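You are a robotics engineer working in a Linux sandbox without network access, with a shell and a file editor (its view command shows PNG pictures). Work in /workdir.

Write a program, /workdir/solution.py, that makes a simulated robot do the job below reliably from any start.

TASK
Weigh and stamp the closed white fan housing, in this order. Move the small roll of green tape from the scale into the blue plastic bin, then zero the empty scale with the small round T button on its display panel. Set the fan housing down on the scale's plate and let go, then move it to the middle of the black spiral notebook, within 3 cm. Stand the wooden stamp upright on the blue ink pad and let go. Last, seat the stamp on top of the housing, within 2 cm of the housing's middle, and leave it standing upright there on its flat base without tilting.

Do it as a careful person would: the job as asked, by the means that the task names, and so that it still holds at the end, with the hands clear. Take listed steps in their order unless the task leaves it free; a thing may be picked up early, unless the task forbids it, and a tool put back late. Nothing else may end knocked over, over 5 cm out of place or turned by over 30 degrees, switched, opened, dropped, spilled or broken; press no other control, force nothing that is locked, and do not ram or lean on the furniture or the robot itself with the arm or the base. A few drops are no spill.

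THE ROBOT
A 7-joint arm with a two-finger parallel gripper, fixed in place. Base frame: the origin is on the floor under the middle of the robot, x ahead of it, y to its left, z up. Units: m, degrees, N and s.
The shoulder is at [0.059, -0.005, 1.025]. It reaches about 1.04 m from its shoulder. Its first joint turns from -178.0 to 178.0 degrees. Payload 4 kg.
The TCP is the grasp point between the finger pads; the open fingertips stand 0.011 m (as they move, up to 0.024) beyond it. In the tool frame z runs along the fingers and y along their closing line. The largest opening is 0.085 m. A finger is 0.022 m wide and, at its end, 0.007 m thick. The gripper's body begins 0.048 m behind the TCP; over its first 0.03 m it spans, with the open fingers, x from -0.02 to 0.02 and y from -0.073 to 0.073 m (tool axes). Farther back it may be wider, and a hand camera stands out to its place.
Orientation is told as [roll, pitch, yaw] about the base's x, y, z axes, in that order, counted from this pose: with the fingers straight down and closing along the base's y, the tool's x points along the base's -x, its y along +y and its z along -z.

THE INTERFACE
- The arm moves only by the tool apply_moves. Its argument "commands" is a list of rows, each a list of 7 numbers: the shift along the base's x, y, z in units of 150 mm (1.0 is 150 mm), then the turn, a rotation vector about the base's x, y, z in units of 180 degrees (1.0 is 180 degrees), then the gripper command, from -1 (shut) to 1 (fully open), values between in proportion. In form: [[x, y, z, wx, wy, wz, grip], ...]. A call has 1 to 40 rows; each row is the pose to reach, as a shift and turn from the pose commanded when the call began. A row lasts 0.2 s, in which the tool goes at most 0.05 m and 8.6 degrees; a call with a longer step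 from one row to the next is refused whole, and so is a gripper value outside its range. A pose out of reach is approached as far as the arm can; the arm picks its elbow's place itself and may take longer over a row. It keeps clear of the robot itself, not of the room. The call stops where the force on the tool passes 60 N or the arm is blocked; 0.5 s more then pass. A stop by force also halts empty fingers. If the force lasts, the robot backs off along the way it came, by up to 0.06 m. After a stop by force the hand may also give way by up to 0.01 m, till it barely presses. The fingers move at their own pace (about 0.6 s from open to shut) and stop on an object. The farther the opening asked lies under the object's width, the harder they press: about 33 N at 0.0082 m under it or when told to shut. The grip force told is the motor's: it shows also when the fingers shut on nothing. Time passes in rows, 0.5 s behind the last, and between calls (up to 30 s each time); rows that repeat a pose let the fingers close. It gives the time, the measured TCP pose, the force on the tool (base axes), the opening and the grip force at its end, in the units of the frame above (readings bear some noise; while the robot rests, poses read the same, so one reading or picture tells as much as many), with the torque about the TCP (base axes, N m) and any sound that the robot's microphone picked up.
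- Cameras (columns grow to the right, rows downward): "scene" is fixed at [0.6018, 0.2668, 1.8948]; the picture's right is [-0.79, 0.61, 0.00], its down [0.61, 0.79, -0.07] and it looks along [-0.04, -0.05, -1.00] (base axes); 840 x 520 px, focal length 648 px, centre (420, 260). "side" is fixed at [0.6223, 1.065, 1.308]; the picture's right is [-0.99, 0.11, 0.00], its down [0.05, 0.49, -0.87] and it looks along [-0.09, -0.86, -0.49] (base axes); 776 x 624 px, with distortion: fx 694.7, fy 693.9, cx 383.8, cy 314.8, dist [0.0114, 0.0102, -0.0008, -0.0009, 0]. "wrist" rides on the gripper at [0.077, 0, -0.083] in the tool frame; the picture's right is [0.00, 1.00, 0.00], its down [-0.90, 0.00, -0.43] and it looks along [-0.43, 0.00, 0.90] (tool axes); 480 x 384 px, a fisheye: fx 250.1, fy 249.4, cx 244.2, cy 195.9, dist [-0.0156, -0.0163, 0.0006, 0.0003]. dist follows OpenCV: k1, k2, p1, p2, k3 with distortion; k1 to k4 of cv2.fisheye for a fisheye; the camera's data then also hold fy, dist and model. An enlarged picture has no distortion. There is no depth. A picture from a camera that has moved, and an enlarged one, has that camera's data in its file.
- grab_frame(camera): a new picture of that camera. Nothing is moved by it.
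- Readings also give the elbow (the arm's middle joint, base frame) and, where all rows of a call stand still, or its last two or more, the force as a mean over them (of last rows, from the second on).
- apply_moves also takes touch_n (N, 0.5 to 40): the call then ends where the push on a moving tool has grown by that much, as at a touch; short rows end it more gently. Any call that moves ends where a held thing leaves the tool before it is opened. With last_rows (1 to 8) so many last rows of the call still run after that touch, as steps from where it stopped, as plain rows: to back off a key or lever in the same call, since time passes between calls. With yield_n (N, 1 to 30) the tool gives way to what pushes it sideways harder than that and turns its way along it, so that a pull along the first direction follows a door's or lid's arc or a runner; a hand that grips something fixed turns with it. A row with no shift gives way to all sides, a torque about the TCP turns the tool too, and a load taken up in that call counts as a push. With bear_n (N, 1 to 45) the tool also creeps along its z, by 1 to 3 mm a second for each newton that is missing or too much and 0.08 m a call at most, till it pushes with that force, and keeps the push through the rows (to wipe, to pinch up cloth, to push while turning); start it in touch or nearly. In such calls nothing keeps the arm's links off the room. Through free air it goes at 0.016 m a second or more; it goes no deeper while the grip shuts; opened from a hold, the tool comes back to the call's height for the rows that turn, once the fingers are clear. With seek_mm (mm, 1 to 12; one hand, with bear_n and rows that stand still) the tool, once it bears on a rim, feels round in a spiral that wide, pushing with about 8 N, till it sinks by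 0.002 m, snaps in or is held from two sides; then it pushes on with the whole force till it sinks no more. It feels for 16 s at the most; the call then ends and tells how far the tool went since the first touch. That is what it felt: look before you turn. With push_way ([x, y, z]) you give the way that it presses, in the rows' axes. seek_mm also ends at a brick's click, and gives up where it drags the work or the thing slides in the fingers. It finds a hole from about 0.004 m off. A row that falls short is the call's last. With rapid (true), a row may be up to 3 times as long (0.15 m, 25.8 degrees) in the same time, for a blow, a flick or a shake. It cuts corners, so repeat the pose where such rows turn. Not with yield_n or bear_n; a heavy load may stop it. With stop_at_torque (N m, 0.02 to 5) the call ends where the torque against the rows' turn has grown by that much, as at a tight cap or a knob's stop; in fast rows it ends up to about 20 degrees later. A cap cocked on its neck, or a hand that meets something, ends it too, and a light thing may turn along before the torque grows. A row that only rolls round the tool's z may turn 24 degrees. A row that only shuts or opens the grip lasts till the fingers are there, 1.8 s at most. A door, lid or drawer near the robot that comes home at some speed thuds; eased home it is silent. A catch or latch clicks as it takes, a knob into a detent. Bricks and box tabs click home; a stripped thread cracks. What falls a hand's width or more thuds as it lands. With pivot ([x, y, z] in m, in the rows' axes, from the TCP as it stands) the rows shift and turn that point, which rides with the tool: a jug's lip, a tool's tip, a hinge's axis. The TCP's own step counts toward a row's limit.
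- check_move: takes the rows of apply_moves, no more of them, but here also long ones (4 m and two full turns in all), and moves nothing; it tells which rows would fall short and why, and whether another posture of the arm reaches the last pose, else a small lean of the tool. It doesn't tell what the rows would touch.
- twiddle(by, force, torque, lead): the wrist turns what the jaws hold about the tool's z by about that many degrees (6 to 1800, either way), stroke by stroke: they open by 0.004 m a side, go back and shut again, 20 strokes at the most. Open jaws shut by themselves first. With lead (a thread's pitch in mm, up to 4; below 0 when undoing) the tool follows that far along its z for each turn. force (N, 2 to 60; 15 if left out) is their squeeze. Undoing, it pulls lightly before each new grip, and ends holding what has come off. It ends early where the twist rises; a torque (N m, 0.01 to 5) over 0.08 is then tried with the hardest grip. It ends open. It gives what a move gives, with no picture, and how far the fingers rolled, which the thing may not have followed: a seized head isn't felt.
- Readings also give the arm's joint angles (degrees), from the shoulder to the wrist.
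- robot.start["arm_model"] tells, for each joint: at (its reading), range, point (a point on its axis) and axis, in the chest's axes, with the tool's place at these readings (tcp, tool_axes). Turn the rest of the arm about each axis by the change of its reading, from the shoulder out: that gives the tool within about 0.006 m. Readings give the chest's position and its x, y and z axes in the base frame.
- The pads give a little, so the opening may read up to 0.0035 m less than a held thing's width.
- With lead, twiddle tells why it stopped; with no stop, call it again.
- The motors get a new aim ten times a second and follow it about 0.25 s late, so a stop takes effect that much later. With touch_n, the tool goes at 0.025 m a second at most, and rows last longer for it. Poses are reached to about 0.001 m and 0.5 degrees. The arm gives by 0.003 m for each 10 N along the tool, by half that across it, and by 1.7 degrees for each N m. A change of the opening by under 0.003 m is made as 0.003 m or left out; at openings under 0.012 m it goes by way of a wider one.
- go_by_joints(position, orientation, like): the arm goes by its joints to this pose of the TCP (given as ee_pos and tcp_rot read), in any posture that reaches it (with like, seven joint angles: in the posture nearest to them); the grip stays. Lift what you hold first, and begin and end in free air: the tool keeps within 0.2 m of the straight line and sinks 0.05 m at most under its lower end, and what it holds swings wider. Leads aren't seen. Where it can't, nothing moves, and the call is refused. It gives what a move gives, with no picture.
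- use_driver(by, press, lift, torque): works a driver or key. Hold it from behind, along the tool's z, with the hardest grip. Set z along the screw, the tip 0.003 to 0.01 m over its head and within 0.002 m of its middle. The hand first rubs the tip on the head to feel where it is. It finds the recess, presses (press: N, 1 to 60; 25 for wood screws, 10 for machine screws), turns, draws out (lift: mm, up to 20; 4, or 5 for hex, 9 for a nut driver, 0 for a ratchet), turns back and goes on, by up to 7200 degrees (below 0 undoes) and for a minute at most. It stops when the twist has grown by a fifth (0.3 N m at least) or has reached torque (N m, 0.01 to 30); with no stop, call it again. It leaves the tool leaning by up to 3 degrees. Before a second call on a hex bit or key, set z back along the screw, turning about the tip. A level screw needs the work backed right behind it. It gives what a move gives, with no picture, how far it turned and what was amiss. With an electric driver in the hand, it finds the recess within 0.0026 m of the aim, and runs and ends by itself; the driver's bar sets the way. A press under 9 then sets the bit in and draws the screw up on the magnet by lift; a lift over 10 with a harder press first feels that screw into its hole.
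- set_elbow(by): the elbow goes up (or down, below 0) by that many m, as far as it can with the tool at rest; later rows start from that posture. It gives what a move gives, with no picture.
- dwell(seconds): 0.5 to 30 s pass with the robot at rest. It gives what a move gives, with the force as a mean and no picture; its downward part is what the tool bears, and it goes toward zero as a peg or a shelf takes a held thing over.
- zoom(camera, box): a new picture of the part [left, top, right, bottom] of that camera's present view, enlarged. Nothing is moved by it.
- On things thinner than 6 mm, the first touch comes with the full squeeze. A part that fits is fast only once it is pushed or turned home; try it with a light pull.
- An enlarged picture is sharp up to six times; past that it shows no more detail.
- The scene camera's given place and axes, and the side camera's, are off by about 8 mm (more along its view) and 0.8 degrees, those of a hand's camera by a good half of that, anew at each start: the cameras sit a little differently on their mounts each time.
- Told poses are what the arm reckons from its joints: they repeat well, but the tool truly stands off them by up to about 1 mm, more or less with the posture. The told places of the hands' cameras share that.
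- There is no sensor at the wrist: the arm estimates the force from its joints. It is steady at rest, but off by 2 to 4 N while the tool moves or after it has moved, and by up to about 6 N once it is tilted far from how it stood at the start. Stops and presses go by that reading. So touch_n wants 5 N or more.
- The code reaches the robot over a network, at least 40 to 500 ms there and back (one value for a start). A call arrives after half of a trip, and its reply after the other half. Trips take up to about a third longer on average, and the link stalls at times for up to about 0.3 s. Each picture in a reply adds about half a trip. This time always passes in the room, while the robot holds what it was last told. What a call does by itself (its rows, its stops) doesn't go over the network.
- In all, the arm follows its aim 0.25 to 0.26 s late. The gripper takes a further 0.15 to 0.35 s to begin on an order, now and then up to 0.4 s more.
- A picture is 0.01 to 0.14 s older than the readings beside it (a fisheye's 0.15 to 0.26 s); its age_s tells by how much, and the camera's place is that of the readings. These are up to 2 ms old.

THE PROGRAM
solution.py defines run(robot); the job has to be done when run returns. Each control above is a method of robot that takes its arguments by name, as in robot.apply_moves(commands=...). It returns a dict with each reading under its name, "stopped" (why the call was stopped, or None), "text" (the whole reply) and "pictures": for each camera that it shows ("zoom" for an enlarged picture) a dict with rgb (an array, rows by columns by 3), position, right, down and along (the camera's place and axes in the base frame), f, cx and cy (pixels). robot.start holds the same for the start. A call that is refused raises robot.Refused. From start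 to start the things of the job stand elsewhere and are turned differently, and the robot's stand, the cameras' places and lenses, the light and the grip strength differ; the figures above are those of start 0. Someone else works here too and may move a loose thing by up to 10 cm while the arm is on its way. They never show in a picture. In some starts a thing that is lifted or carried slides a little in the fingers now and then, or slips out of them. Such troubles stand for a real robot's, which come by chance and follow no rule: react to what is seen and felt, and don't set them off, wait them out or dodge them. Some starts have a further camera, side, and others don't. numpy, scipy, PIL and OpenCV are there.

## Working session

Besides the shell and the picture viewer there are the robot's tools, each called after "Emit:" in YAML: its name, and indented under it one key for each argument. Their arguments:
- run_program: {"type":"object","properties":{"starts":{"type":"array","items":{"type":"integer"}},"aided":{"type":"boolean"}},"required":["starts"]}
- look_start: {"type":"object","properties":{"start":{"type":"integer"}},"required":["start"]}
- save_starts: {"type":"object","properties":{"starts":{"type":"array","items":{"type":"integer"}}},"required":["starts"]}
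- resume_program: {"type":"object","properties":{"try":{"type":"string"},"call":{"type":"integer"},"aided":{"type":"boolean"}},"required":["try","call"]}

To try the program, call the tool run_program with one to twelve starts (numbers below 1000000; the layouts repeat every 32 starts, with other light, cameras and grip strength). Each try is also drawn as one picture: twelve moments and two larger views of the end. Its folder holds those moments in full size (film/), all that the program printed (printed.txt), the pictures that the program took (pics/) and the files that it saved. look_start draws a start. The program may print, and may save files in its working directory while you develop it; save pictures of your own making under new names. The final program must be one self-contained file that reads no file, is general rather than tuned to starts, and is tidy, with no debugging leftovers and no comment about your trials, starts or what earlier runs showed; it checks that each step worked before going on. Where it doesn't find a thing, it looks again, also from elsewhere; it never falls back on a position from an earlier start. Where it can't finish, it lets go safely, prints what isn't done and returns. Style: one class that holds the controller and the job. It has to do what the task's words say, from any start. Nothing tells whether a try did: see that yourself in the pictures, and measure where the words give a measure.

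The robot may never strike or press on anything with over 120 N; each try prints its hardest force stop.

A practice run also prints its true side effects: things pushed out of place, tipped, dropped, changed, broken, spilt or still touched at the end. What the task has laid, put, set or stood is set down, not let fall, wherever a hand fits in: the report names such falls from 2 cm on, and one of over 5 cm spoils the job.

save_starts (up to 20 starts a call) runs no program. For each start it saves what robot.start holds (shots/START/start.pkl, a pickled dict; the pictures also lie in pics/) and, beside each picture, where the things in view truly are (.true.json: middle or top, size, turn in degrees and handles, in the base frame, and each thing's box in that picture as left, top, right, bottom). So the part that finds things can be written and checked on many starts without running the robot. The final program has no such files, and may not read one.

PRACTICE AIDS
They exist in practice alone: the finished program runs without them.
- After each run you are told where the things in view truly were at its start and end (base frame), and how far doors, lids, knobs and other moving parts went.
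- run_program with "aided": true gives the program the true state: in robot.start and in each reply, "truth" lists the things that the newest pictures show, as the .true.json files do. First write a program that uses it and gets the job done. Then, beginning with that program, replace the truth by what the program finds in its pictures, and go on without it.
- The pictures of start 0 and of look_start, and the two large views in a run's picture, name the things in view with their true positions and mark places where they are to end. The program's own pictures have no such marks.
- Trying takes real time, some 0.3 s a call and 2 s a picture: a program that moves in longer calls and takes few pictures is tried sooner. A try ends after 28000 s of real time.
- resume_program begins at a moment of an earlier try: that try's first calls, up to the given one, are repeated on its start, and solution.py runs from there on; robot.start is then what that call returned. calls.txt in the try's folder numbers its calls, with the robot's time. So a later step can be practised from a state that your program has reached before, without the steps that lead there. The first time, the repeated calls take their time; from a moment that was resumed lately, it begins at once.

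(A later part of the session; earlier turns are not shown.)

Emit:
run_program:
  starts: [15,1,2,5,13,18,20,26]
  aided: true

```text
start 15: the program ran to its end; ended at 123 s after 62 calls; force stops 0; side effects: none; picture: runs/007_start15/film.png
truly, at the start (base frame, m): insulating tape middle [0.67, 0.317, 0.787], turned -45.0 degrees; parts bin middle [0.426, 0.476, 0.793], turned -133.0 degrees; bench scale tare button middle [0.636, 0.205, 0.779], slid to -0.0 (shut 0.0, open 0.002); closed fan housing middle [0.36, 0.726, 0.773], turned -45.0 degrees; bench scale pan top [0.67, 0.317, 0.778], turned -45.0 degrees; log book middle [0.157, 0.52, 0.766], turned -135.0 degrees; rubber stamp middle [0.531, 0.222, 0.798], turned -45.0 degrees; ink pad top [0.348, 0.284, 0.774], turned 2.0 degrees; ink pad middle [0.347, 0.32, 0.768], turned 2.0 degrees
truly, at the end (base frame, m): insulating tape middle [0.414, 0.488, 0.773], turned 0.0 degrees; parts bin middle [0.426, 0.476, 0.793], turned -133.0 degrees; bench scale tare button middle [0.636, 0.205, 0.779], slid to -0.0 (shut 0.0, open 0.002); closed fan housing middle [0.362, 0.728, 0.773], turned -38.0 degrees; bench scale pan top [0.67, 0.317, 0.778], turned -45.0 degrees; log book middle [0.157, 0.52, 0.766], turned -135.0 degrees; rubber stamp middle [0.531, 0.222, 0.798], turned -45.0 degrees; ink pad top [0.348, 0.284, 0.774], turned 2.0 degrees; fan wheel middle [0.42, 0.69, 0.772], turned to -1.5 degrees (shut 0.0, open 360.0); run button middle [0.438, 0.723, 0.785], slid to -0.0 (shut 0.0, open 0.004); mode dial middle [0.389, 0.765, 0.785], turned to -59.6 degrees (shut -60.0, open 60.0); power switch middle [0.343, 0.812, 0.787], turned to 0.0 degrees (shut 0.0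, open 90.0); cell tester middle [0.459, 0.801, 0.806], turned -45.0 degrees; green-ringed battery plug middle [0.246, 0.71, 0.762], turned -8.0 degrees; green-ringed battery middle [0.251, 0.789, 0.769], turned -132.0 degrees; battery lead middle [0.184, 0.696, 0.762]
truly, parts that move: bench scale tare button slides from 0 (shut) to 2 (open) mm: -0 at the start, -0 to 2 on the way, -0 at the end; fan wheel turns from 0 (shut) to 360 (open) degrees: -0 at the start, -1.5 to -0 on the way, -1.5 at the end; run button slides from 0 (shut) to 4 (open) mm: -0 at the start, -0 to -0 on the way, -0 at the end; mode dial turns from -60 (shut) to 60 (open) degrees: -60 at the start, -60 to -57.9 on the way, -59.6 at the end; bench lamp switch rocker turns from -7 (shut) to 7 (open) degrees: 7 at the start, 7 to 7 on the way, 7 at the end; main switch turns from 0 (shut) to 90 (open) degrees: 0 at the start, 0 to 0 on the way, 0 at the end; speed dial turns from -50 (shut) to 50 (open) degrees: 0 at the start, 0 to 0 on the way, 0 at the end; reset button slides from 0 (shut) to 4 (open) mm: -0 at the start, -0 to -0 on the way, -0 at the end

start 1: the program ran to its end; ended at 203 s after 116 calls; force stops 0; side effects: none; picture: runs/007_start1/film.png
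truly, at the start (base frame, m): insulating tape middle [0.748, 0.0, 0.787], turned -90.0 degrees; parts bin middle [0.629, 0.225, 0.793], turned 88.0 degrees; bench scale tare button middle [0.644, -0.055, 0.779], slid to -0.0 (shut 0.0, open 0.002); closed fan housing middle [0.688, 0.407, 0.773], turned -90.0 degrees; bench scale pan top [0.748, 0.0, 0.778], turned -90.0 degrees; log book middle [0.449, 0.497, 0.766], turned -113.0 degrees; rubber stamp middle [0.432, 0.15, 0.798], turned -90.0 degrees; ink pad top [0.504, -0.034, 0.774], turned 99.0 degrees
truly, at the end (base frame, m): insulating tape middle [0.646, 0.224, 0.773], turned 0.0 degrees; parts bin middle [0.629, 0.225, 0.793], turned 88.0 degrees; bench scale tare button middle [0.644, -0.055, 0.779], slid to -0.0 (shut 0.0, open 0.002); closed fan housing middle [0.449, 0.496, 0.786], turned 172.0 degrees; bench scale pan top [0.748, 0.0, 0.778], turned -90.0 degrees; log book middle [0.449, 0.497, 0.766], turned -113.0 degrees; rubber stamp middle [0.443, 0.493, 0.837], turned 172.0 degrees; ink pad top [0.504, -0.034, 0.774], turned 99.0 degrees; fan wheel middle [0.379, 0.5, 0.785], turned to 1.2 degrees (shut 0.0, open 360.0); lot card middle [0.45, 0.75, 0.761], turned -90.0 degrees; battery lead middle [0.672, 0.612, 0.762]; green-ringed battery plug middle [0.727, 0.578, 0.762], turned -53.0 degrees; battery lead middle [0.657, 0.702, 0.762]; white-ringed battery plug middle [0.677, 0.68, 0.762], turned 20.0 degrees
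truly, parts that move: bench scale tare button slides from 0 (shut) to 2 (open) mm: -0 at the start, -0 to 2 on the way, -0 at the end; fan wheel turns from 0 (shut) to 360 (open) degrees: 0 at the start, -0.1 to 1.2 on the way, 1.2 at the end; main switch turns from 0 (shut) to 90 (open) degrees: 0 at the start, 0 to 0 on the way, 0 at the end; run button slides from 0 (shut) to 4 (open) mm: -0 at the start, -0 to -0 on the way, -0 at the end; speed dial turns from -50 (shut) to 50 (open) degrees: 0 at the start, 0 to 0 on the way, 0 at the end; top drawer slides from 0 (shut) to 315 (open) mm: 0 at the start, 0 to 0 on the way, 0 at the end; start button slides from 0 (shut) to 4 (open) mm: -0 at the start, -0 to -0 on the way, -0 at the end; reset button slides from 0 (shut) to 4 (open) mm: -0 at the start, -0 to -0 on the way, -0 at the end

start 2: the program ran to its end; ended at 201 s after 117 calls; force stops 0; side effects: none; picture: runs/007_start2/film.png
truly, at the start (base frame, m): insulating tape middle [0.529, 0.458, 0.787], turned -45.0 degrees; parts bin middle [0.405, 0.646, 0.793], turned 61.0 degrees; bench scale tare button middle [0.494, 0.346, 0.779], slid to -0.0 (shut 0.0, open 0.002); closed fan housing middle [0.142, 0.707, 0.773], turned -45.0 degrees; bench scale pan top [0.529, 0.458, 0.778], turned -45.0 degrees; log book middle [0.012, 0.527, 0.766], turned 36.0 degrees; rubber stamp middle [0.209, 0.428, 0.798], turned -45.0 degrees; ink pad top [0.255, 0.213, 0.774], turned -38.0 degrees; ink pad middle [0.277, 0.242, 0.768], turned -38.0 degrees
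truly, at the end (base frame, m): insulating tape middle [0.421, 0.638, 0.773], turned -30.0 degrees; parts bin middle [0.405, 0.646, 0.793], turned 60.0 degrees; bench scale tare button middle [0.494, 0.346, 0.779], slid to -0.0 (shut 0.0, open 0.002); closed fan housing middle [0.013, 0.528, 0.786], turned -54.0 degrees; bench scale pan top [0.529, 0.458, 0.778], turned -45.0 degrees; log book middle [0.012, 0.527, 0.766], turned 36.0 degrees; rubber stamp middle [0.02, 0.527, 0.837], turned -53.0 degrees; ink pad top [0.255, 0.213, 0.774], turned -38.0 degrees; fan wheel middle [0.059, 0.475, 0.785], turned to 0.5 degrees (shut 0.0, open 360.0); battery lead middle [0.043, 0.837, 0.762]; ink pad middle [0.277, 0.242, 0.768], turned -38.0 degrees; lot card middle [-0.212, 0.778, 0.761], turned -45.0 degrees
truly, parts that move: bench scale tare button slides from 0 (shut) to 2 (open) mm: -0 at the start, -0 to 2 on the way, -0 at the end; main switch turns from 0 (shut) to 90 (open) degrees: 0 at the start, 0 to 0 on the way, 0 at the end; fan wheel turns from 0 (shut) to 360 (open) degrees: 0 at the start, 0 to 0.6 on the way, 0.5 at the end; speed dial turns from -50 (shut) to 50 (open) degrees: 0 at the start, 0 to 0 on the way, 0 at the end; start button slides from 0 (shut) to 4 (open) mm: -0 at the start, -0 to -0 on the way, -0 at the end; stop button slides from 0 (shut) to 4 (open) mm: -0 at the start, -0 to -0 on the way, -0 at the end; run button slides from 0 (shut) to 4 (open) mm: -0 at the start, -0 to -0 on the way, -0 at the end; reset button slides from 0 (shut) to 4 (open) mm: -0 at the start, -0 to -0 on the way, -0 at the end

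start 5: the program ran to its end; ended at 210 s after 116 calls; force stops 0; side effects: none; picture: runs/007_start5/film.png
truly, at the start (base frame, m): insulating tape middle [0.698, 0.0, 0.787], turned -90.0 degrees; parts bin middle [0.595, 0.3, 0.793], turned -56.0 degrees; bench scale tare button middle [0.594, -0.055, 0.779], slid to -0.0 (shut 0.0, open 0.002); closed fan housing middle [0.432, 0.327, 0.773], turned -90.0 degrees; bench scale pan top [0.698, 0.0, 0.778], turned -90.0 degrees; log book middle [0.398, 0.544, 0.766], turned 75.0 degrees; rubber stamp middle [0.324, 0.147, 0.798], turned -90.0 degrees; ink pad top [0.468, -0.046, 0.774], turned 6.0 degrees; ink pad middle [0.464, -0.01, 0.768], turned 6.0 degrees; bench scale middle [0.68, 0.0, 0.769], turned -90.0 degrees; fan wheel middle [0.437, 0.258, 0.772], turned to -0.0 degrees (shut 0.0, open 360.0)
truly, at the end (base frame, m): insulating tape middle [0.603, 0.306, 0.773], turned -80.0 degrees; parts bin middle [0.595, 0.3, 0.793], turned -56.0 degrees; bench scale tare button middle [0.594, -0.055, 0.779], slid to -0.0 (shut 0.0, open 0.002); closed fan housing middle [0.398, 0.545, 0.786], turned 178.0 degrees; bench scale pan top [0.698, 0.0, 0.778], turned -90.0 degrees; log book middle [0.398, 0.544, 0.766], turned 75.0 degrees; rubber stamp middle [0.393, 0.543, 0.837], turned 173.0 degrees; ink pad top [0.468, -0.046, 0.774], turned 6.0 degrees; fan wheel middle [0.328, 0.541, 0.785], turned to 1.4 degrees (shut 0.0, open 360.0); lot card middle [0.4, 0.75, 0.761], turned -90.0 degrees; battery lead middle [0.622, 0.612, 0.762]; battery lead middle [0.607, 0.702, 0.762]; white-ringed battery plug middle [0.627, 0.68, 0.762], turned 20.0 degrees; green-ringed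 battery plug middle [0.677, 0.578, 0.762], turned -53.0 degrees; battery lead middle [0.611, 0.799, 0.762]; green-ringed battery middle [0.735, 0.63, 0.769], turned -177.0 degrees
truly, parts that move: bench scale tare button slides from 0 (shut) to 2 (open) mm: -0 at the start, -0 to 2 on the way, -0 at the end; fan wheel turns from 0 (shut) to 360 (open) degrees: -0 at the start, -0 to 1.4 on the way, 1.4 at the end; main switch turns from 0 (shut) to 90 (open) degrees: 0 at the start, 0 to 0 on the way, 0 at the end; run button slides from 0 (shut) to 4 (open) mm: -0 at the start, -0 to -0 on the way, -0 at the end; bench lamp switch rocker turns from -7 (shut) to 7 (open) degrees: 7 at the start, 7 to 7 on the way, 7 at the end; speed dial turns from -50 (shut) to 50 (open) degrees: 0 at the start, 0 to 0 on the way, 0 at the end; mode dial turns from -60 (shut) to 60 (open) degrees: -60 at the start, -60 to -60 on the way, -60 at the end; reset button slides from 0 (shut) to 4 (open) mm: -0 at the start, -0 to -0 on the way, -0 at the end

start 13: the program ran to its end; ended at 193 s after 115 calls; force stops 0; side effects: none; picture: runs/007_start13/film.png
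truly, at the start (base frame, m): insulating tape middle [0.494, 0.564, 0.787], turned -45.0 degrees; parts bin middle [0.386, 0.751, 0.793], turned 42.0 degrees; bench scale tare button middle [0.459, 0.452, 0.779], slid to -0.0 (shut 0.0, open 0.002); closed fan housing middle [0.207, 0.645, 0.773], turned -45.0 degrees; bench scale pan top [0.494, 0.564, 0.778], turned -45.0 degrees; log book middle [0.014, 0.595, 0.766], turned -57.0 degrees; rubber stamp middle [0.313, 0.651, 0.798], turned -45.0 degrees; ink pad top [0.273, 0.36, 0.774], turned 36.0 degrees; ink pad middle [0.252, 0.389, 0.768], turned 36.0 degrees
truly, at the end (base frame, m): insulating tape middle [0.394, 0.737, 0.773], turned -57.0 degrees; parts bin middle [0.386, 0.751, 0.793], turned 42.0 degrees; bench scale tare button middle [0.459, 0.452, 0.779], slid to -0.0 (shut 0.0, open 0.002); closed fan housing middle [0.015, 0.594, 0.786], turned -132.0 degrees; bench scale pan top [0.494, 0.564, 0.778], turned -45.0 degrees; log book middle [0.014, 0.595, 0.766], turned -57.0 degrees; rubber stamp middle [0.015, 0.588, 0.837], turned -132.0 degrees; ink pad top [0.273, 0.36, 0.774], turned 36.0 degrees; fan wheel middle [-0.028, 0.539, 0.785], turned to 0.8 degrees (shut 0.0, open 360.0); ink pad middle [0.252, 0.389, 0.768], turned 36.0 degrees
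truly, parts that move: bench scale tare button slides from 0 (shut) to 2 (open) mm: -0 at the start, -0 to 2 on the way, -0 at the end; fan wheel turns from 0 (shut) to 360 (open) degrees: 0 at the start, -0.1 to 0.8 on the way, 0.8 at the end; main switch turns from 0 (shut) to 90 (open) degrees: 0 at the start, 0 to 0 on the way, 0 at the end; bench lamp switch rocker turns from -7 (shut) to 7 (open) degrees: 7 at the start, 7 to 7 on the way, 7 at the end; run button slides from 0 (shut) to 4 (open) mm: -0 at the start, -0 to -0 on the way, -0 at the end; speed dial turns from -50 (shut) to 50 (open) degrees: 0 at the start, 0 to 0 on the way, 0 at the end; start button slides from 0 (shut) to 4 (open) mm: -0 at the start, -0 to -0 on the way, -0 at the end; stop button slides from 0 (shut) to 4 (open) mm: -0 at the start, -0 to -0 on the way, -0 at the end

start 18: the program ran to its end; ended at 226 s after 118 calls; force stops 0; side effects: none; picture: runs/007_start18/film.png
truly, at the start (base frame, m): insulating tape middle [0.493, 0.494, 0.787], turned -45.0 degrees; parts bin middle [0.471, 0.716, 0.793], turned -39.0 degrees; bench scale tare button middle [0.459, 0.381, 0.779], slid to -0.0 (shut 0.0, open 0.002); closed fan housing middle [0.179, 0.809, 0.773], turned -45.0 degrees; bench scale pan top [0.493, 0.494, 0.778], turned -45.0 degrees; log book middle [0.002, 0.528, 0.766], turned 34.0 degrees; rubber stamp middle [0.254, 0.458, 0.798], turned -45.0 degrees; ink pad top [0.171, 0.328, 0.774], turned -82.0 degrees; ink pad middle [0.207, 0.333, 0.768], turned -82.0 degrees; bench scale middle [0.481, 0.481, 0.769], turned -45.0 degrees; fan wheel middle [0.232, 0.764, 0.772], turned to 0.0 degrees (shut 0.0, open 360.0)
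truly, at the end (base frame, m): insulating tape middle [0.474, 0.706, 0.773], turned -64.0 degrees; parts bin middle [0.471, 0.716, 0.793], turned -39.0 degrees; bench scale tare button middle [0.459, 0.381, 0.779], slid to -0.0 (shut 0.0, open 0.002); closed fan housing middle [0.002, 0.529, 0.786], turned -56.0 degrees; bench scale pan top [0.493, 0.494, 0.778], turned -45.0 degrees; log book middle [0.002, 0.528, 0.766], turned 34.0 degrees; rubber stamp middle [0.013, 0.526, 0.837], turned -53.0 degrees; ink pad top [0.171, 0.328, 0.774], turned -82.0 degrees; fan wheel middle [0.046, 0.475, 0.785], turned to 0.5 degrees (shut 0.0, open 360.0); ink pad middle [0.207, 0.333, 0.768], turned -82.0 degrees; battery lead middle [0.007, 0.872, 0.762]
truly, parts that move: bench scale tare button slides from 0 (shut) to 2 (open) mm: -0 at the start, -0 to 2 on the way, -0 at the end; fan wheel turns from 0 (shut) to 360 (open) degrees: 0 at the start, 0 to 0.7 on the way, 0.5 at the end; main switch turns from 0 (shut) to 90 (open) degrees: 0 at the start, 0 to 0 on the way, 0 at the end; speed dial turns from -50 (shut) to 50 (open) degrees: 0 at the start, 0 to 0 on the way, 0 at the end; start button slides from 0 (shut) to 4 (open) mm: -0 at the start, -0 to -0 on the way, -0 at the end; stop button slides from 0 (shut) to 4 (open) mm: -0 at the start, -0 to -0 on the way, -0 at the end; reset button slides from 0 (shut) to 4 (open) mm: -0 at the start, -0 to -0 on the way, -0 at the end; emergency stop slides from 0 (shut) to 5 (open) mm: 0 at the start, 0 to 0 on the way, 0 at the end

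start 20: the program ran to its end; ended at 219 s after 115 calls; force stops 0; side effects: none; picture: runs/007_start20/film.png
truly, at the start (base frame, m): insulating tape middle [0.564, 0.494, 0.787], turned -45.0 degrees; parts bin middle [0.511, 0.722, 0.793], turned 104.0 degrees; bench scale tare button middle [0.529, 0.381, 0.779], slid to -0.0 (shut 0.0, open 0.002); closed fan housing middle [0.33, 0.58, 0.773], turned -45.0 degrees; bench scale pan top [0.564, 0.494, 0.778], turned -45.0 degrees; log book middle [0.063, 0.557, 0.766], turned 133.0 degrees; rubber stamp middle [0.2, 0.49, 0.798], turned -45.0 degrees; ink pad top [0.263, 0.359, 0.774], turned -60.0 degrees
truly, at the end (base frame, m): insulating tape middle [0.5, 0.713, 0.773], turned -20.0 degrees; parts bin middle [0.511, 0.722, 0.793], turned 104.0 degrees; bench scale tare button middle [0.529, 0.381, 0.779], slid to -0.0 (shut 0.0, open 0.002); closed fan housing middle [0.063, 0.558, 0.786], turned -137.0 degrees; bench scale pan top [0.564, 0.494, 0.778], turned -45.0 degrees; log book middle [0.063, 0.557, 0.766], turned 133.0 degrees; rubber stamp middle [0.062, 0.553, 0.837], turned -137.0 degrees; ink pad top [0.263, 0.359, 0.774], turned -60.0 degrees; fan wheel middle [0.016, 0.506, 0.785], turned to 1.0 degrees (shut 0.0, open 360.0); ink pad middle [0.294, 0.377, 0.768], turned -60.0 degrees; battery lead middle [0.078, 0.872, 0.762]; green-ringed battery plug middle [0.14, 0.887, 0.762], turned -8.0 degrees; lot card middle [-0.177, 0.813, 0.761], turned -45.0 degrees
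truly, parts that move: bench scale tare button slides from 0 (shut) to 2 (open) mm: -0 at the start, -0 to 2 on the way, -0 at the end; main switch turns from 0 (shut) to 90 (open) degrees: 0 at the start, 0 to 0 on the way, 0 at the end; fan wheel turns from 0 (shut) to 360 (open) degrees: 0 at the start, 0 to 1 on the way, 1 at the end; speed dial turns from -50 (shut) to 50 (open) degrees: 0 at the start, 0 to 0 on the way, 0 at the end; start button slides from 0 (shut) to 4 (open) mm: -0 at the start, -0 to -0 on the way, -0 at the end; stop button slides from 0 (shut) to 4 (open) mm: -0 at the start, -0 to -0 on the way, -0 at the end; bench lamp switch rocker turns from -7 (shut) to 7 (open) degrees: 7 at the start, 7 to 7 on the way, 7 at the end; reset button slides from 0 (shut) to 4 (open) mm: -0 at the start, -0 to -0 on the way, -0 at the end

start 26: the program ran to its end; ended at 249 s after 150 calls; force stops 0; side effects: none; picture: runs/007_start26/film.png
truly, at the start (base frame, m): insulating tape middle [0.748, -0.05, 0.787], turned -90.0 degrees; parts bin middle [0.847, 0.15, 0.793], turned 55.0 degrees; bench scale tare button middle [0.644, -0.105, 0.779], slid to -0.0 (shut 0.0, open 0.002); closed fan housing middle [0.722, 0.384, 0.773], turned -90.0 degrees; bench scale pan top [0.748, -0.05, 0.778], turned -90.0 degrees; log book middle [0.44, 0.497, 0.766], turned -14.0 degrees; rubber stamp middle [0.368, 0.092, 0.798], turned -90.0 degrees; ink pad top [0.537, 0.116, 0.774], turned 71.0 degrees; bench scale middle [0.73, -0.05, 0.769], turned -90.0 degrees; packing carton front flap middle [0.783, -0.38, 0.896], turned to 105.0 degrees (shut 0.0, open 130.0); ink pad middle [0.503, 0.128, 0.768], turned 71.0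 degrees
truly, at the end (base frame, m): insulating tape middle [0.836, 0.153, 0.773], turned -60.0 degrees; parts bin middle [0.847, 0.15, 0.793], turned 55.0 degrees; bench scale tare button middle [0.644, -0.105, 0.779], slid to -0.0 (shut 0.0, open 0.002); closed fan housing middle [0.441, 0.493, 0.786], turned -106.0 degrees; bench scale pan top [0.748, -0.05, 0.778], turned -90.0 degrees; log book middle [0.44, 0.497, 0.766], turned -14.0 degrees; rubber stamp middle [0.444, 0.487, 0.837], turned -106.0 degrees; ink pad top [0.537, 0.116, 0.774], turned 71.0 degrees; fan wheel middle [0.427, 0.425, 0.785], turned to 1.1 degrees (shut 0.0, open 360.0); lot card middle [0.45, 0.7, 0.761], turned -90.0 degrees; battery lead middle [0.672, 0.562, 0.762]; battery lead middle [0.657, 0.653, 0.762]; white-ringed battery plug middle [0.677, 0.63, 0.762], turned 20.0 degrees; green-ringed battery plug middle [0.727, 0.528, 0.762], turned -53.0 degrees; ink pad middle [0.503, 0.128, 0.768], turned 71.0 degrees; battery lead middle [0.661, 0.749, 0.762]
truly, parts that move: bench scale tare button slides from 0 (shut) to 2 (open) mm: -0 at the start, -0 to 2 on the way, -0 at the end; packing carton front flap turns from 0 (shut) to 130 (open) degrees: 105 at the start, 105 to 105 on the way, 105 at the end; main switch turns from 0 (shut) to 90 (open) degrees: 0 at the start, 0 to 0 on the way, 0 at the end; speed dial turns from -50 (shut) to 50 (open) degrees: 0 at the start, 0 to 0 on the way, 0 at the end; start button slides from 0 (shut) to 4 (open) mm: -0 at the start, -0 to -0 on the way, -0 at the end; fan wheel turns from 0 (shut) to 360 (open) degrees: 0 at the start, -0.6 to 1.1 on the way, 1.1 at the end; stop button slides from 0 (shut) to 4 (open) mm: -0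 at the start, -0 to -0 on the way, -0 at the end; reset button slides from 0 (shut) to 4 (open) mm: -0 at the start, -0 to -0 on the way, -0 at the end
```

```bash
cd /workdir
grep -n -E "HELD|MOVED|FAILED|left|thud" runs/007_start{1,2,5,13,18,20,26}/dev.txt | grep -v -E "tilt [012] exp 0" | cut -c1-220 | sed 's/runs.007_//;s/.dev.txt//' ; echo; sed -n '/BRING housing/,$p' runs/007_start15/dev.txt | head -28 | cut -c1-230
```

```text
start5:61:MOVED housing [ 0.698 -0.001  0.779] -> [0.694 0.002 0.779] yaw 1 tilt 0 t 93.2
start13:18:HELD tape shift [ 0.9 -2.1  1.3] yaw -1 tilt 10 exp 10
start13:22:HELD tape shift [ 1.  -1.7  2. ] yaw 0 tilt 10 exp 10
start13:26:MOVED tape [0.397 0.738 0.768] -> [0.394 0.737 0.764] yaw 3 tilt 0 t 38.0
start18:8:MOVED tape [0.493 0.494 0.778] -> [0.435 0.467 0.778] yaw -1 tilt 0 t 14.8
start18:22:HELD tape shift [ 2.1 -2.7  0.5] yaw 4 tilt 20 exp 20
start18:26:HELD tape shift [ 2.4 -2.8  0.9] yaw 4 tilt 20 exp 20
start18:30:MOVED tape [0.476 0.706 0.774] -> [0.474 0.706 0.764] yaw 4 tilt 0 t 49.4
start18:136:HELD stamp shift [ 1.2  2.  -1. ] yaw 2 tilt 5 exp 0
start18:140:HELD stamp shift [ 1.6  1.5 -0.9] yaw 2 tilt 5 exp 0
start18:144:MOVED stamp [0.008 0.527 0.8  ] -> [0.013 0.526 0.798] yaw 3 tilt 0 t 223.2
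start20:18:HELD tape shift [ 0.5 -3.5  0.9] yaw 1 tilt 15 exp 15
start20:22:HELD tape shift [ 0.4 -3.6  1.5] yaw 1 tilt 14 exp 15
start20:26:MOVED tape [0.502 0.72  0.771] -> [0.5   0.713 0.764] yaw 0 tilt 0 t 43.4
start26:18:HELD tape shift [ 1.  -1.9  0.9] yaw 0 tilt 10 exp 10
start26:22:HELD tape shift [ 0.5 -2.4  1.1] yaw 0 tilt 9 exp 10
start26:26:MOVED tape [0.84  0.156 0.768] -> [0.836 0.153 0.764] yaw 0 tilt 0 t 40.1
start26:53:  t=77.2 n=23  ee=[0.7265, 0.3563, 0.8864] err=[ -4.5 410.7  48.5] w=0.042 F=[0.0, 0.7, 1.1] j=[20, 68, -21, 24, 9, 79, 61] stopped in row 5: the held thing left the tool; the commanded pose i
start26:59:MOVED housing [0.722 0.384 0.761] -> [0.717 0.373 0.761] yaw -5 tilt 0 t 84.8
start26:74:  t=103.6 n=23  ee=[0.7199, 0.3569, 0.8784] err=[-13.1 411.4  40.9] w=0.0248 F=[0.2, 0.3, 0.5] j=[22, 69, -19, 22, 11, 81, 57] stopped in row 5: the held thing left the tool; the commanded pos
start26:80:MOVED housing [0.717 0.373 0.761] -> [0.713 0.368 0.761] yaw -5 tilt 0 t 111.4
start26:122:HELD housing shift [ 4.2  0.9 -2. ] yaw -3 tilt 3 exp 0
start26:130:MOVED housing [0.441 0.497 0.775] -> [0.441 0.493 0.774] yaw -2 tilt 0 t 180.0

BRING housing scale
  t=57.9 n=8  ee=[0.6257, 0.2888, 0.9202] err=[-0.4  0.4  0.2] w=0.0847 F=[0.6, -0.6, 1.1] j=[37, 52, 27, 51, -21, 81, 10]  
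look scale True
  t=62.1 n=16  ee=[0.3357, 0.6673, 0.9194] err=[-0.2 -0.5  0.1] w=0.0847 F=[0.1, -0.5, 0.1] j=[73, 58, 18, 38, -16, 76, 6]  
look housing True
forced [[-1.000e+00  0.000e+00  0.000e+00  3.200e-02]
 [ 0.000e+00  9.613e-01  2.756e-01 -5.000e-04]
 [ 0.000e+00  2.756e-01 -9.613e-01  3.330e-02]
 [ 0.000e+00  0.000e+00  0.000e+00  1.000e+00]]
  t=66.0 n=14  ee=[0.3674, 0.6887, 0.8659] err=[-0.3  0.3 -0. ] w=0.0721 F=[0.3, -0.7, 1.6] j=[72, 61, 11, 41, -4, 64, 68]  
  t=67.6 n=5  ee=[0.3741, 0.6947, 0.8375] err=[0.6 0.4 0.4] w=0.0721 F=[-1.6, -0.9, 1.7] j=[71, 64, 10, 40, -4, 62, 69]  
look housing True
  t=69.5 n=5  ee=[0.3741, 0.6947, 0.8319] err=[-0.4 -0.5 -0.4] w=0.0721 F=[-0.5, -1.3, 2.2] j=[71, 64, 10, 40, -4, 61, 69]  
  t=72.6 n=12 {'touch_n': 8} ee=[0.3824, 0.7032, 0.7939] err=[0.1 0.2 0.1] w=0.0721 F=[-0.2, 0.3, 1.4] j=[70, 68, 10, 39, -4, 58, 69]  
  t=74.8 n=2  ee=[0.381, 0.7016, 0.8024] err=[-1.4 -1.6  8.5] w=0.0357 F=[-6.5, -11.1, 13.0] j=[71, 67, 10, 40, -3, 58, 69]  
  t=78.0 n=2  ee=[0.3787, 0.6985, 0.8058] err=[-2.3 -3.1  3.4] w=0.0626 F=[0.1, 0.4, 2.0] j=[71, 66, 10, 42, -3, 57, 69]  
  t=80.3 n=8  ee=[0.376, 0.697, 0.863] err=[  3.5   4.7 -11.5] w=0.0626 F=[-0.6, -0.2, -0.9] j=[71, 63, 9, 38, -2, 65, 69] fell short 
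  t=85.0 n=20  ee=[0.6263, 0.2884, 0.9194] err=[ 0.2  0.  -0.6] w=0.0626 F=[0.6, -0.2, 1.5] j=[37, 52, 27, 51, -22, 81, 11]  
look scale True
  t=89.1 n=16  ee=[0.3375, 0.6696, 0.9198] err=[-0.4 -0.2  0.5] w=0.0626 F=[1.8, 0.6, -0.1] j=[73, 58, 20, 36, -18, 77, 6]  
look housing True
forced [[-1.000e+00  0.000e+00  0.000e+00  3.200e-02]
 [ 0.000e+00  9.613e-01  2.756e-01 -5.000e-04]
 [ 0.000e+00  2.756e-01 -9.613e-01  3.330e-02]
 [ 0.000e+00  0.000e+00  0.000e+00  1.000e+00]]
  t=93.2 n=15  ee=[0.3746, 0.6914, 0.8651] err=[ 0.4 -0.2 -0.8] w=0.0626 F=[0.1, -0.1, 2.0] j=[70, 61, 10, 40, -5, 63, 77]  
  t=94.8 n=5  ee=[0.3798, 0.6986, 0.838] err=[0.5 0.4 0.9] w=0.0626 F=[-1.1, -0.1, 0.5] j=[70, 64, 10, 39, -5, 62, 77]  
look housing True
```

```bash
cd /workdir && ls -la . src dev runs && cat src/a_geom.py
```

```text
.:
total 64
drwxr-xr-x  8 agent agent  4096 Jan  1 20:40 .
drwxr-xr-x 22 root  root   4096 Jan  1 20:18 ..
drwxr-xr-x  2 agent agent  4096 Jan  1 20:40 dev
drwxr-xr-x  2 agent agent  4096 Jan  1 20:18 pics
drwxr-xr-x 17 agent agent  4096 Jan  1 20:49 runs
drwxr-xr-x 42 agent agent  4096 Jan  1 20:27 shots
-rw-r--r--  1 agent agent 25077 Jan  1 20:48 solution.py
drwxr-xr-x  2 agent agent  4096 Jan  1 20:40 src
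drwxr-xr-x  3 agent agent  4096 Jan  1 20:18 start0

dev:
total 12620
drwxr-xr-x 2 agent agent    4096 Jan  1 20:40 .
drwxr-xr-x 8 agent agent    4096 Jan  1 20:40 ..
-rw-r--r-- 1 agent agent 2275212 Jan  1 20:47 m.png
-rw-r--r-- 1 agent agent 1685055 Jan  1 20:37 m2.png
-rw-r--r-- 1 agent agent     583 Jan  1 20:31 mont.py
-rw-r--r-- 1 agent agent    1094 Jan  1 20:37 ortho.py
-rw-r--r-- 1 agent agent    1216 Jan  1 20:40 plan.py
-rw-r--r-- 1 agent agent 4698690 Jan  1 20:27 s1.png
-rw-r--r-- 1 agent agent 4225567 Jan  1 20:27 s2.png
-rw-r--r-- 1 agent agent     654 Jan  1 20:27 sheet.py
-rw-r--r-- 1 agent agent     725 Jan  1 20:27 tab.py

runs:
total 68
drwxr-xr-x 17 agent agent 4096 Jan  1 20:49 .
drwxr-xr-x  8 agent agent 4096 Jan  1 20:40 ..
drwxr-xr-x  4 agent agent 4096 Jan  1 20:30 003_start0
drwxr-xr-x  4 agent agent 4096 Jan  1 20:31 004_start0
drwxr-xr-x  4 agent agent 4096 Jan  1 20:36 005_start0
drwxr-xr-x  4 agent agent 4096 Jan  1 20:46 006_start0
drwxr-xr-x  4 agent agent 4096 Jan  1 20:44 006_start15
drwxr-xr-x  4 agent agent 4096 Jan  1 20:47 006_start27
drwxr-xr-x  4 agent agent 4096 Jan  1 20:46 006_start4
drwxr-xr-x  4 agent agent 4096 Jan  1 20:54 007_start1
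drwxr-xr-x  4 agent agent 4096 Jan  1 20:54 007_start13
drwxr-xr-x  4 agent agent 4096 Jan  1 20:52 007_start15
drwxr-xr-x  4 agent agent 4096 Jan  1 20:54 007_start18
drwxr-xr-x  4 agent agent 4096 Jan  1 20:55 007_start2
drwxr-xr-x  4 agent agent 4096 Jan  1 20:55 007_start20
drwxr-xr-x  4 agent agent 4096 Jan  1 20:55 007_start26
drwxr-xr-x  4 agent agent 4096 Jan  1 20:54 007_start5

src:
total 40
drwxr-xr-x 2 agent agent  4096 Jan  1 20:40 .
drwxr-xr-x 8 agent agent  4096 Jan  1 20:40 ..
-rw-r--r-- 1 agent agent  9324 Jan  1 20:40 a_geom.py
-rw-r--r-- 1 agent agent 12856 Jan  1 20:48 c_job.py
-rw-r--r-- 1 agent agent  2387 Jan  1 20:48 z_aided.py
"""Weigh and stamp the fan housing.

Poses are 4 x 4 matrices in the base frame; lengths are in metres, angles in degrees. A thing's own
frame has its origin in the middle of its underside, with z up.
"""
from itertools import product
from types import SimpleNamespace

import cv2
import numpy as np
from scipy import ndimage
from scipy.spatial.transform import Rotation

SIZE = {
    "tape": (0.062, 0.062, 0.019),
    "bin": (0.128, 0.164, 0.066),
    "scale": (0.168, 0.218, 0.018),
    "housing": (0.195, 0.067, 0.025),
    "notebook": (0.155, 0.210, 0.013),
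    "stamp": (0.058, 0.030, 0.077),
    "pad": (0.110, 0.072, 0.016),
}
# Where on a thing another one is to stand, and how far off that may be.
SEAT = {
    "bin": (0.0, 0.0, 0.003),
    "scale": (0.0, 0.018, 0.018),
    "notebook": (0.001, 0.0, 0.013),
    "pad": (0.0, 0.0, 0.014),
    "housing": (0.005, 0.004, 0.025),
}
SEAT_TOLERANCE = {"bin": 0.055, "scale": 0.03, "notebook": 0.015, "pad": 0.014, "housing": 0.01}
BIN_FLOOR, BIN_MOUTH = (0.098, 0.132), (0.114, 0.150)
BUTTON = (0.055, -0.086, 0.021)
# Finger openings for each thing: on the way down, and when it is held.
OPENING = {"tape": (0.037, 0.017), "housing": (0.072, 0.051), "stamp": (0.060, 0.029)}
WIDEST = 0.085
BENCH_HEIGHT = 0.76


# ---------------------------------------------------------------------------------------- geometry

def frame(position=(0, 0, 0), turn=(0, 0, 0)):
    """The pose with this position and rotation vector."""
    pose = np.eye(4)
    pose[:3, :3] = Rotation.from_rotvec(turn, degrees=True).as_matrix()
    pose[:3, 3] = position
    return pose


def place(pose, points):
    """Points given in a pose's frame, in its parent frame; also for a stack of poses."""
    points = np.asarray(points, float)
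    if pose.ndim == 2:
        return points @ pose[:3, :3].T + pose[:3, 3]
    return points @ pose[:, :3, :3].transpose(0, 2, 1) + pose[:, None, :3, 3]


def wrap(angle):
    return (angle + 180.0) % 360.0 - 180.0


def yaw_of(pose):
    return np.degrees(np.arctan2(pose[1, 0], pose[0, 0]))


def tilt_of(pose):
    return np.degrees(np.arccos(np.clip(pose[2, 2], -1, 1)))


def hand_pose(position, heading, lean=(0, 0)):
    """Fingers down, the camera's side towards heading, then the fingers leant towards lean (x, y)."""
    return frame(position, (lean[1], -lean[0], 0)) @ frame(turn=(0, 0, heading)) @ np.diag([1.0, -1, -1, 1])


def heading_and_lean(poses):
    """The inverse of hand_pose for the orientation; also for a stack of poses."""
    side, along = poses[..., :3, 0], poses[..., :3, 2]
    flat = side[..., :2] + along[..., :2] * (side[..., 2] / (1 - along[..., 2]))[..., None]
    sine = np.maximum(np.linalg.norm(along[..., :2], axis=-1), 1e-9)
    lean = along[..., :2] * (np.degrees(np.arctan2(sine, -along[..., 2])) / sine)[..., None]
    return np.degrees(np.arctan2(flat[..., 1], flat[..., 0])), lean


def raised(pose, by):
    return frame((0, 0, by)) @ pose


def backed(pose, by):
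    return pose @ frame((0, 0, -by))


def resample(corners, step):
    """Evenly spaced points round a closed outline, and the outline's direction at each."""
    corners = np.asarray(corners, float)
    sides = np.roll(corners, -1, axis=0) - corners
    lengths = np.linalg.norm(sides, axis=1)
    ends = np.cumsum(lengths)
    count = max(8, round(ends[-1] / step))
    way = (np.arange(count) + 0.5) * ends[-1] / count
    side = np.searchsorted(ends, way)
    directions = sides[side] / lengths[side, None]
    return corners[side] + directions * (way - ends[side] + lengths[side])[:, None], directions


def rectangle(x, y, z, width, length, radius=0.0):
    """The outline of a level rectangle with rounded corners, anticlockwise."""
    points = []
    for quarter, (sx, sy) in enumerate([(1, 1), (-1, 1), (-1, -1), (1, -1)]):
        for angle in np.radians(90 * quarter + np.linspace(0, 90, 6 if radius else 1)):
            points.append((x + sx * (width / 2 - radius) + radius * np.cos(angle),
                           y + sy * (length / 2 - radius) + radius * np.sin(angle), z))
    return np.array(points)


def circle(x, y, z, radius):
    angles = np.radians(np.arange(0, 360, 10))
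    return np.column_stack([x + radius * np.cos(angles), y + radius * np.sin(angles), np.full(len(angles), z)])


def box_points(name, step=0.012):
    """Points round the lower and upper edge of a thing's bounding shape."""
    width, length, height = SIZE[name]
    rings = [circle(0, 0, z, width / 2) if name == "tape" else rectangle(0, 0, z, width, length)
             for z in (0, height)]
    return np.vstack([resample(ring, step)[0] for ring in rings])


def fingertip(opening):
    """How far the fingertips stand beyond the TCP; they swing forward as they close."""
    return 0.0575 * np.sqrt(1 - ((opening / 2 - 0.0057) / 0.0575) ** 2) - 0.033


def hand_parts(opening):
    """The hand as convex parts, each given by points along its edges in the tool frame."""
    def prism(profile, x_from, x_to, step):
        outline = np.vstack([profile, resample(profile, step)[0]])
        return np.vstack([np.column_stack([np.full(len(outline), x), outline]) for x in (x_from, x_to)])

    half, tip = opening / 2, fingertip(opening)
    pad = np.array([(half, tip), (half + 0.008, tip), (half + 0.009, tip - 0.038), (half, tip - 0.038)])
    knuckle = np.array([(half + 0.008, tip - 0.017), (half + 0.014, tip - 0.020), (half + 0.015, tip - 0.050),
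                        (half, tip - 0.050)])
    links = np.array([(half + 0.002, tip - 0.040), (half + 0.029, tip - 0.045), (half + 0.032, tip - 0.052),
                      (0.062 + opening / 14, -0.062 - opening / 4), (0.06, -0.09), (0.005, -0.08)])
    parts = [prism(profile * (side, 1), -thick, thick, 0.012) for side in (1, -1)
             for profile, thick in ((pad, 0.011), (knuckle, 0.0135), (links, 0.019))]
    parts.append(prism([(0.04, -0.064), (0.044, -0.14), (-0.044, -0.14), (-0.04, -0.064)], -0.036, 0.036, 0.03))
    parts.append(prism([(0.02, -0.072), (0.02, -0.125), (-0.02, -0.125), (-0.02, -0.072)], 0.06, 0.105, 0.03))
    parts.append(prism([(0.048, -0.14), (0.048, -0.3), (-0.048, -0.3), (-0.048, -0.14)], -0.06, 0.09, 0.05))
    return parts


def distance_to(name, pose, points):
    """How far points are from a thing; below zero inside it."""
    local = (points - pose[:3, 3]) @ pose[:3, :3]
    width, length, height = SIZE[name]
    x, y, above = abs(local[..., 0]), abs(local[..., 1]), local[..., 2] - height
    beside = np.maximum(x - width / 2, y - length / 2)
    if name == "bin":
        share = np.clip(local[..., 2] / height, 0, 1)
        room = [(floor + share * (mouth - floor)) / 2 for floor, mouth in zip(BIN_FLOOR, BIN_MOUTH)]
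        beside = np.maximum(beside, np.minimum(room[0] - x, room[1] - y))
    return np.hypot(np.maximum(beside, 0), np.maximum(above, 0)) + np.minimum(np.maximum(beside, above), 0)


def grasps(name):
    """The ways to hold a thing: hand poses in its frame, and how awkward each is."""
    if name == "tape":
        spots = [(frame(turn=(0, 0, turn)) @ frame((0, side * 0.022, 0)), 0)
                 for turn in range(0, 360, 15) for side in (1, -1)]
        pitches, rolls = range(-20, 21, 5), (0,)
    elif name == "housing":
        spots = [(frame((x, 0.0055, 0), (0, 0, turn)), ((x - 0.012) / 0.025) ** 2)
                 for x in (-0.008, 0.002, 0.012, 0.022, 0.032) for turn in (0, 180)]
        pitches, rolls = range(-40, 41, 5), range(-16, 17, 4)
    else:
        spots = [(frame((0, 0, 0.067), (0, 0, turn)), 0.6 * (turn % 180 > 0)) for turn in range(0, 360, 90)]
        pitches, rolls = range(-30, 31, 5), (0,)
    held = OPENING[name][1]
    tips = [(x, y, fingertip(held)) for x in (-0.011, 0.011) for y in (-held / 2 - 0.008, held / 2 + 0.008)]
    poses, awkward = [], []
    for (spot, cost), pitch, roll in product(spots, pitches, rolls):
        pose = spot @ frame(turn=(roll, 0, 0)) @ hand_pose((0, 0, 0), 0, (pitch, 0))
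        if name == "stamp":
            pose = backed(pose, fingertip(held) - 0.016)
        else:
            pose = backed(pose, fingertip(held) - 0.009)
            pose = backed(pose, (0.004 - place(pose, tips)[:, 2].min()) / -pose[2, 2])
            pose[:2, 3] -= pose[:2, 2] * (SIZE[name][2] / 2 - pose[2, 3]) / pose[2, 2] + pose[:2, 3] - spot[:2, 3]
        poses.append(pose)
        awkward.append(cost + (roll / 6) ** 2 + (pitch / (12 if name == "tape" else 30)) ** 2)
    return np.array(poses), np.array(awkward)


def placements(target):
    """The ways in which a thing may be set down on a target: poses in its frame, and how awkward each is."""
    seat = np.array(SEAT[target])
    if target == "bin":
        spots = list(product((-0.01, 0, 0.01), (-0.026, -0.013, 0, 0.013, 0.026), (0, 0.006, 0.012)))
        return (np.array([frame(seat + spot) for spot in spots]),
                np.array([(np.hypot(x, y) / 0.03) ** 2 + z / 0.003 for x, y, z in spots]))
    along, widest = (0, 15) if target in ("pad", "housing") else (90, 90)
    turns = np.array([turn for turn in range(-90, 90, 5 if widest < 90 else 15) if abs(turn) <= widest] * 2, float)
    awkward = (turns / widest) ** 2 * (0.3 if target == "scale" else 1)
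    turns[len(turns) // 2:] += 180
    return np.array([frame(seat, (0, 0, along + turn)) for turn in turns]), awkward
```

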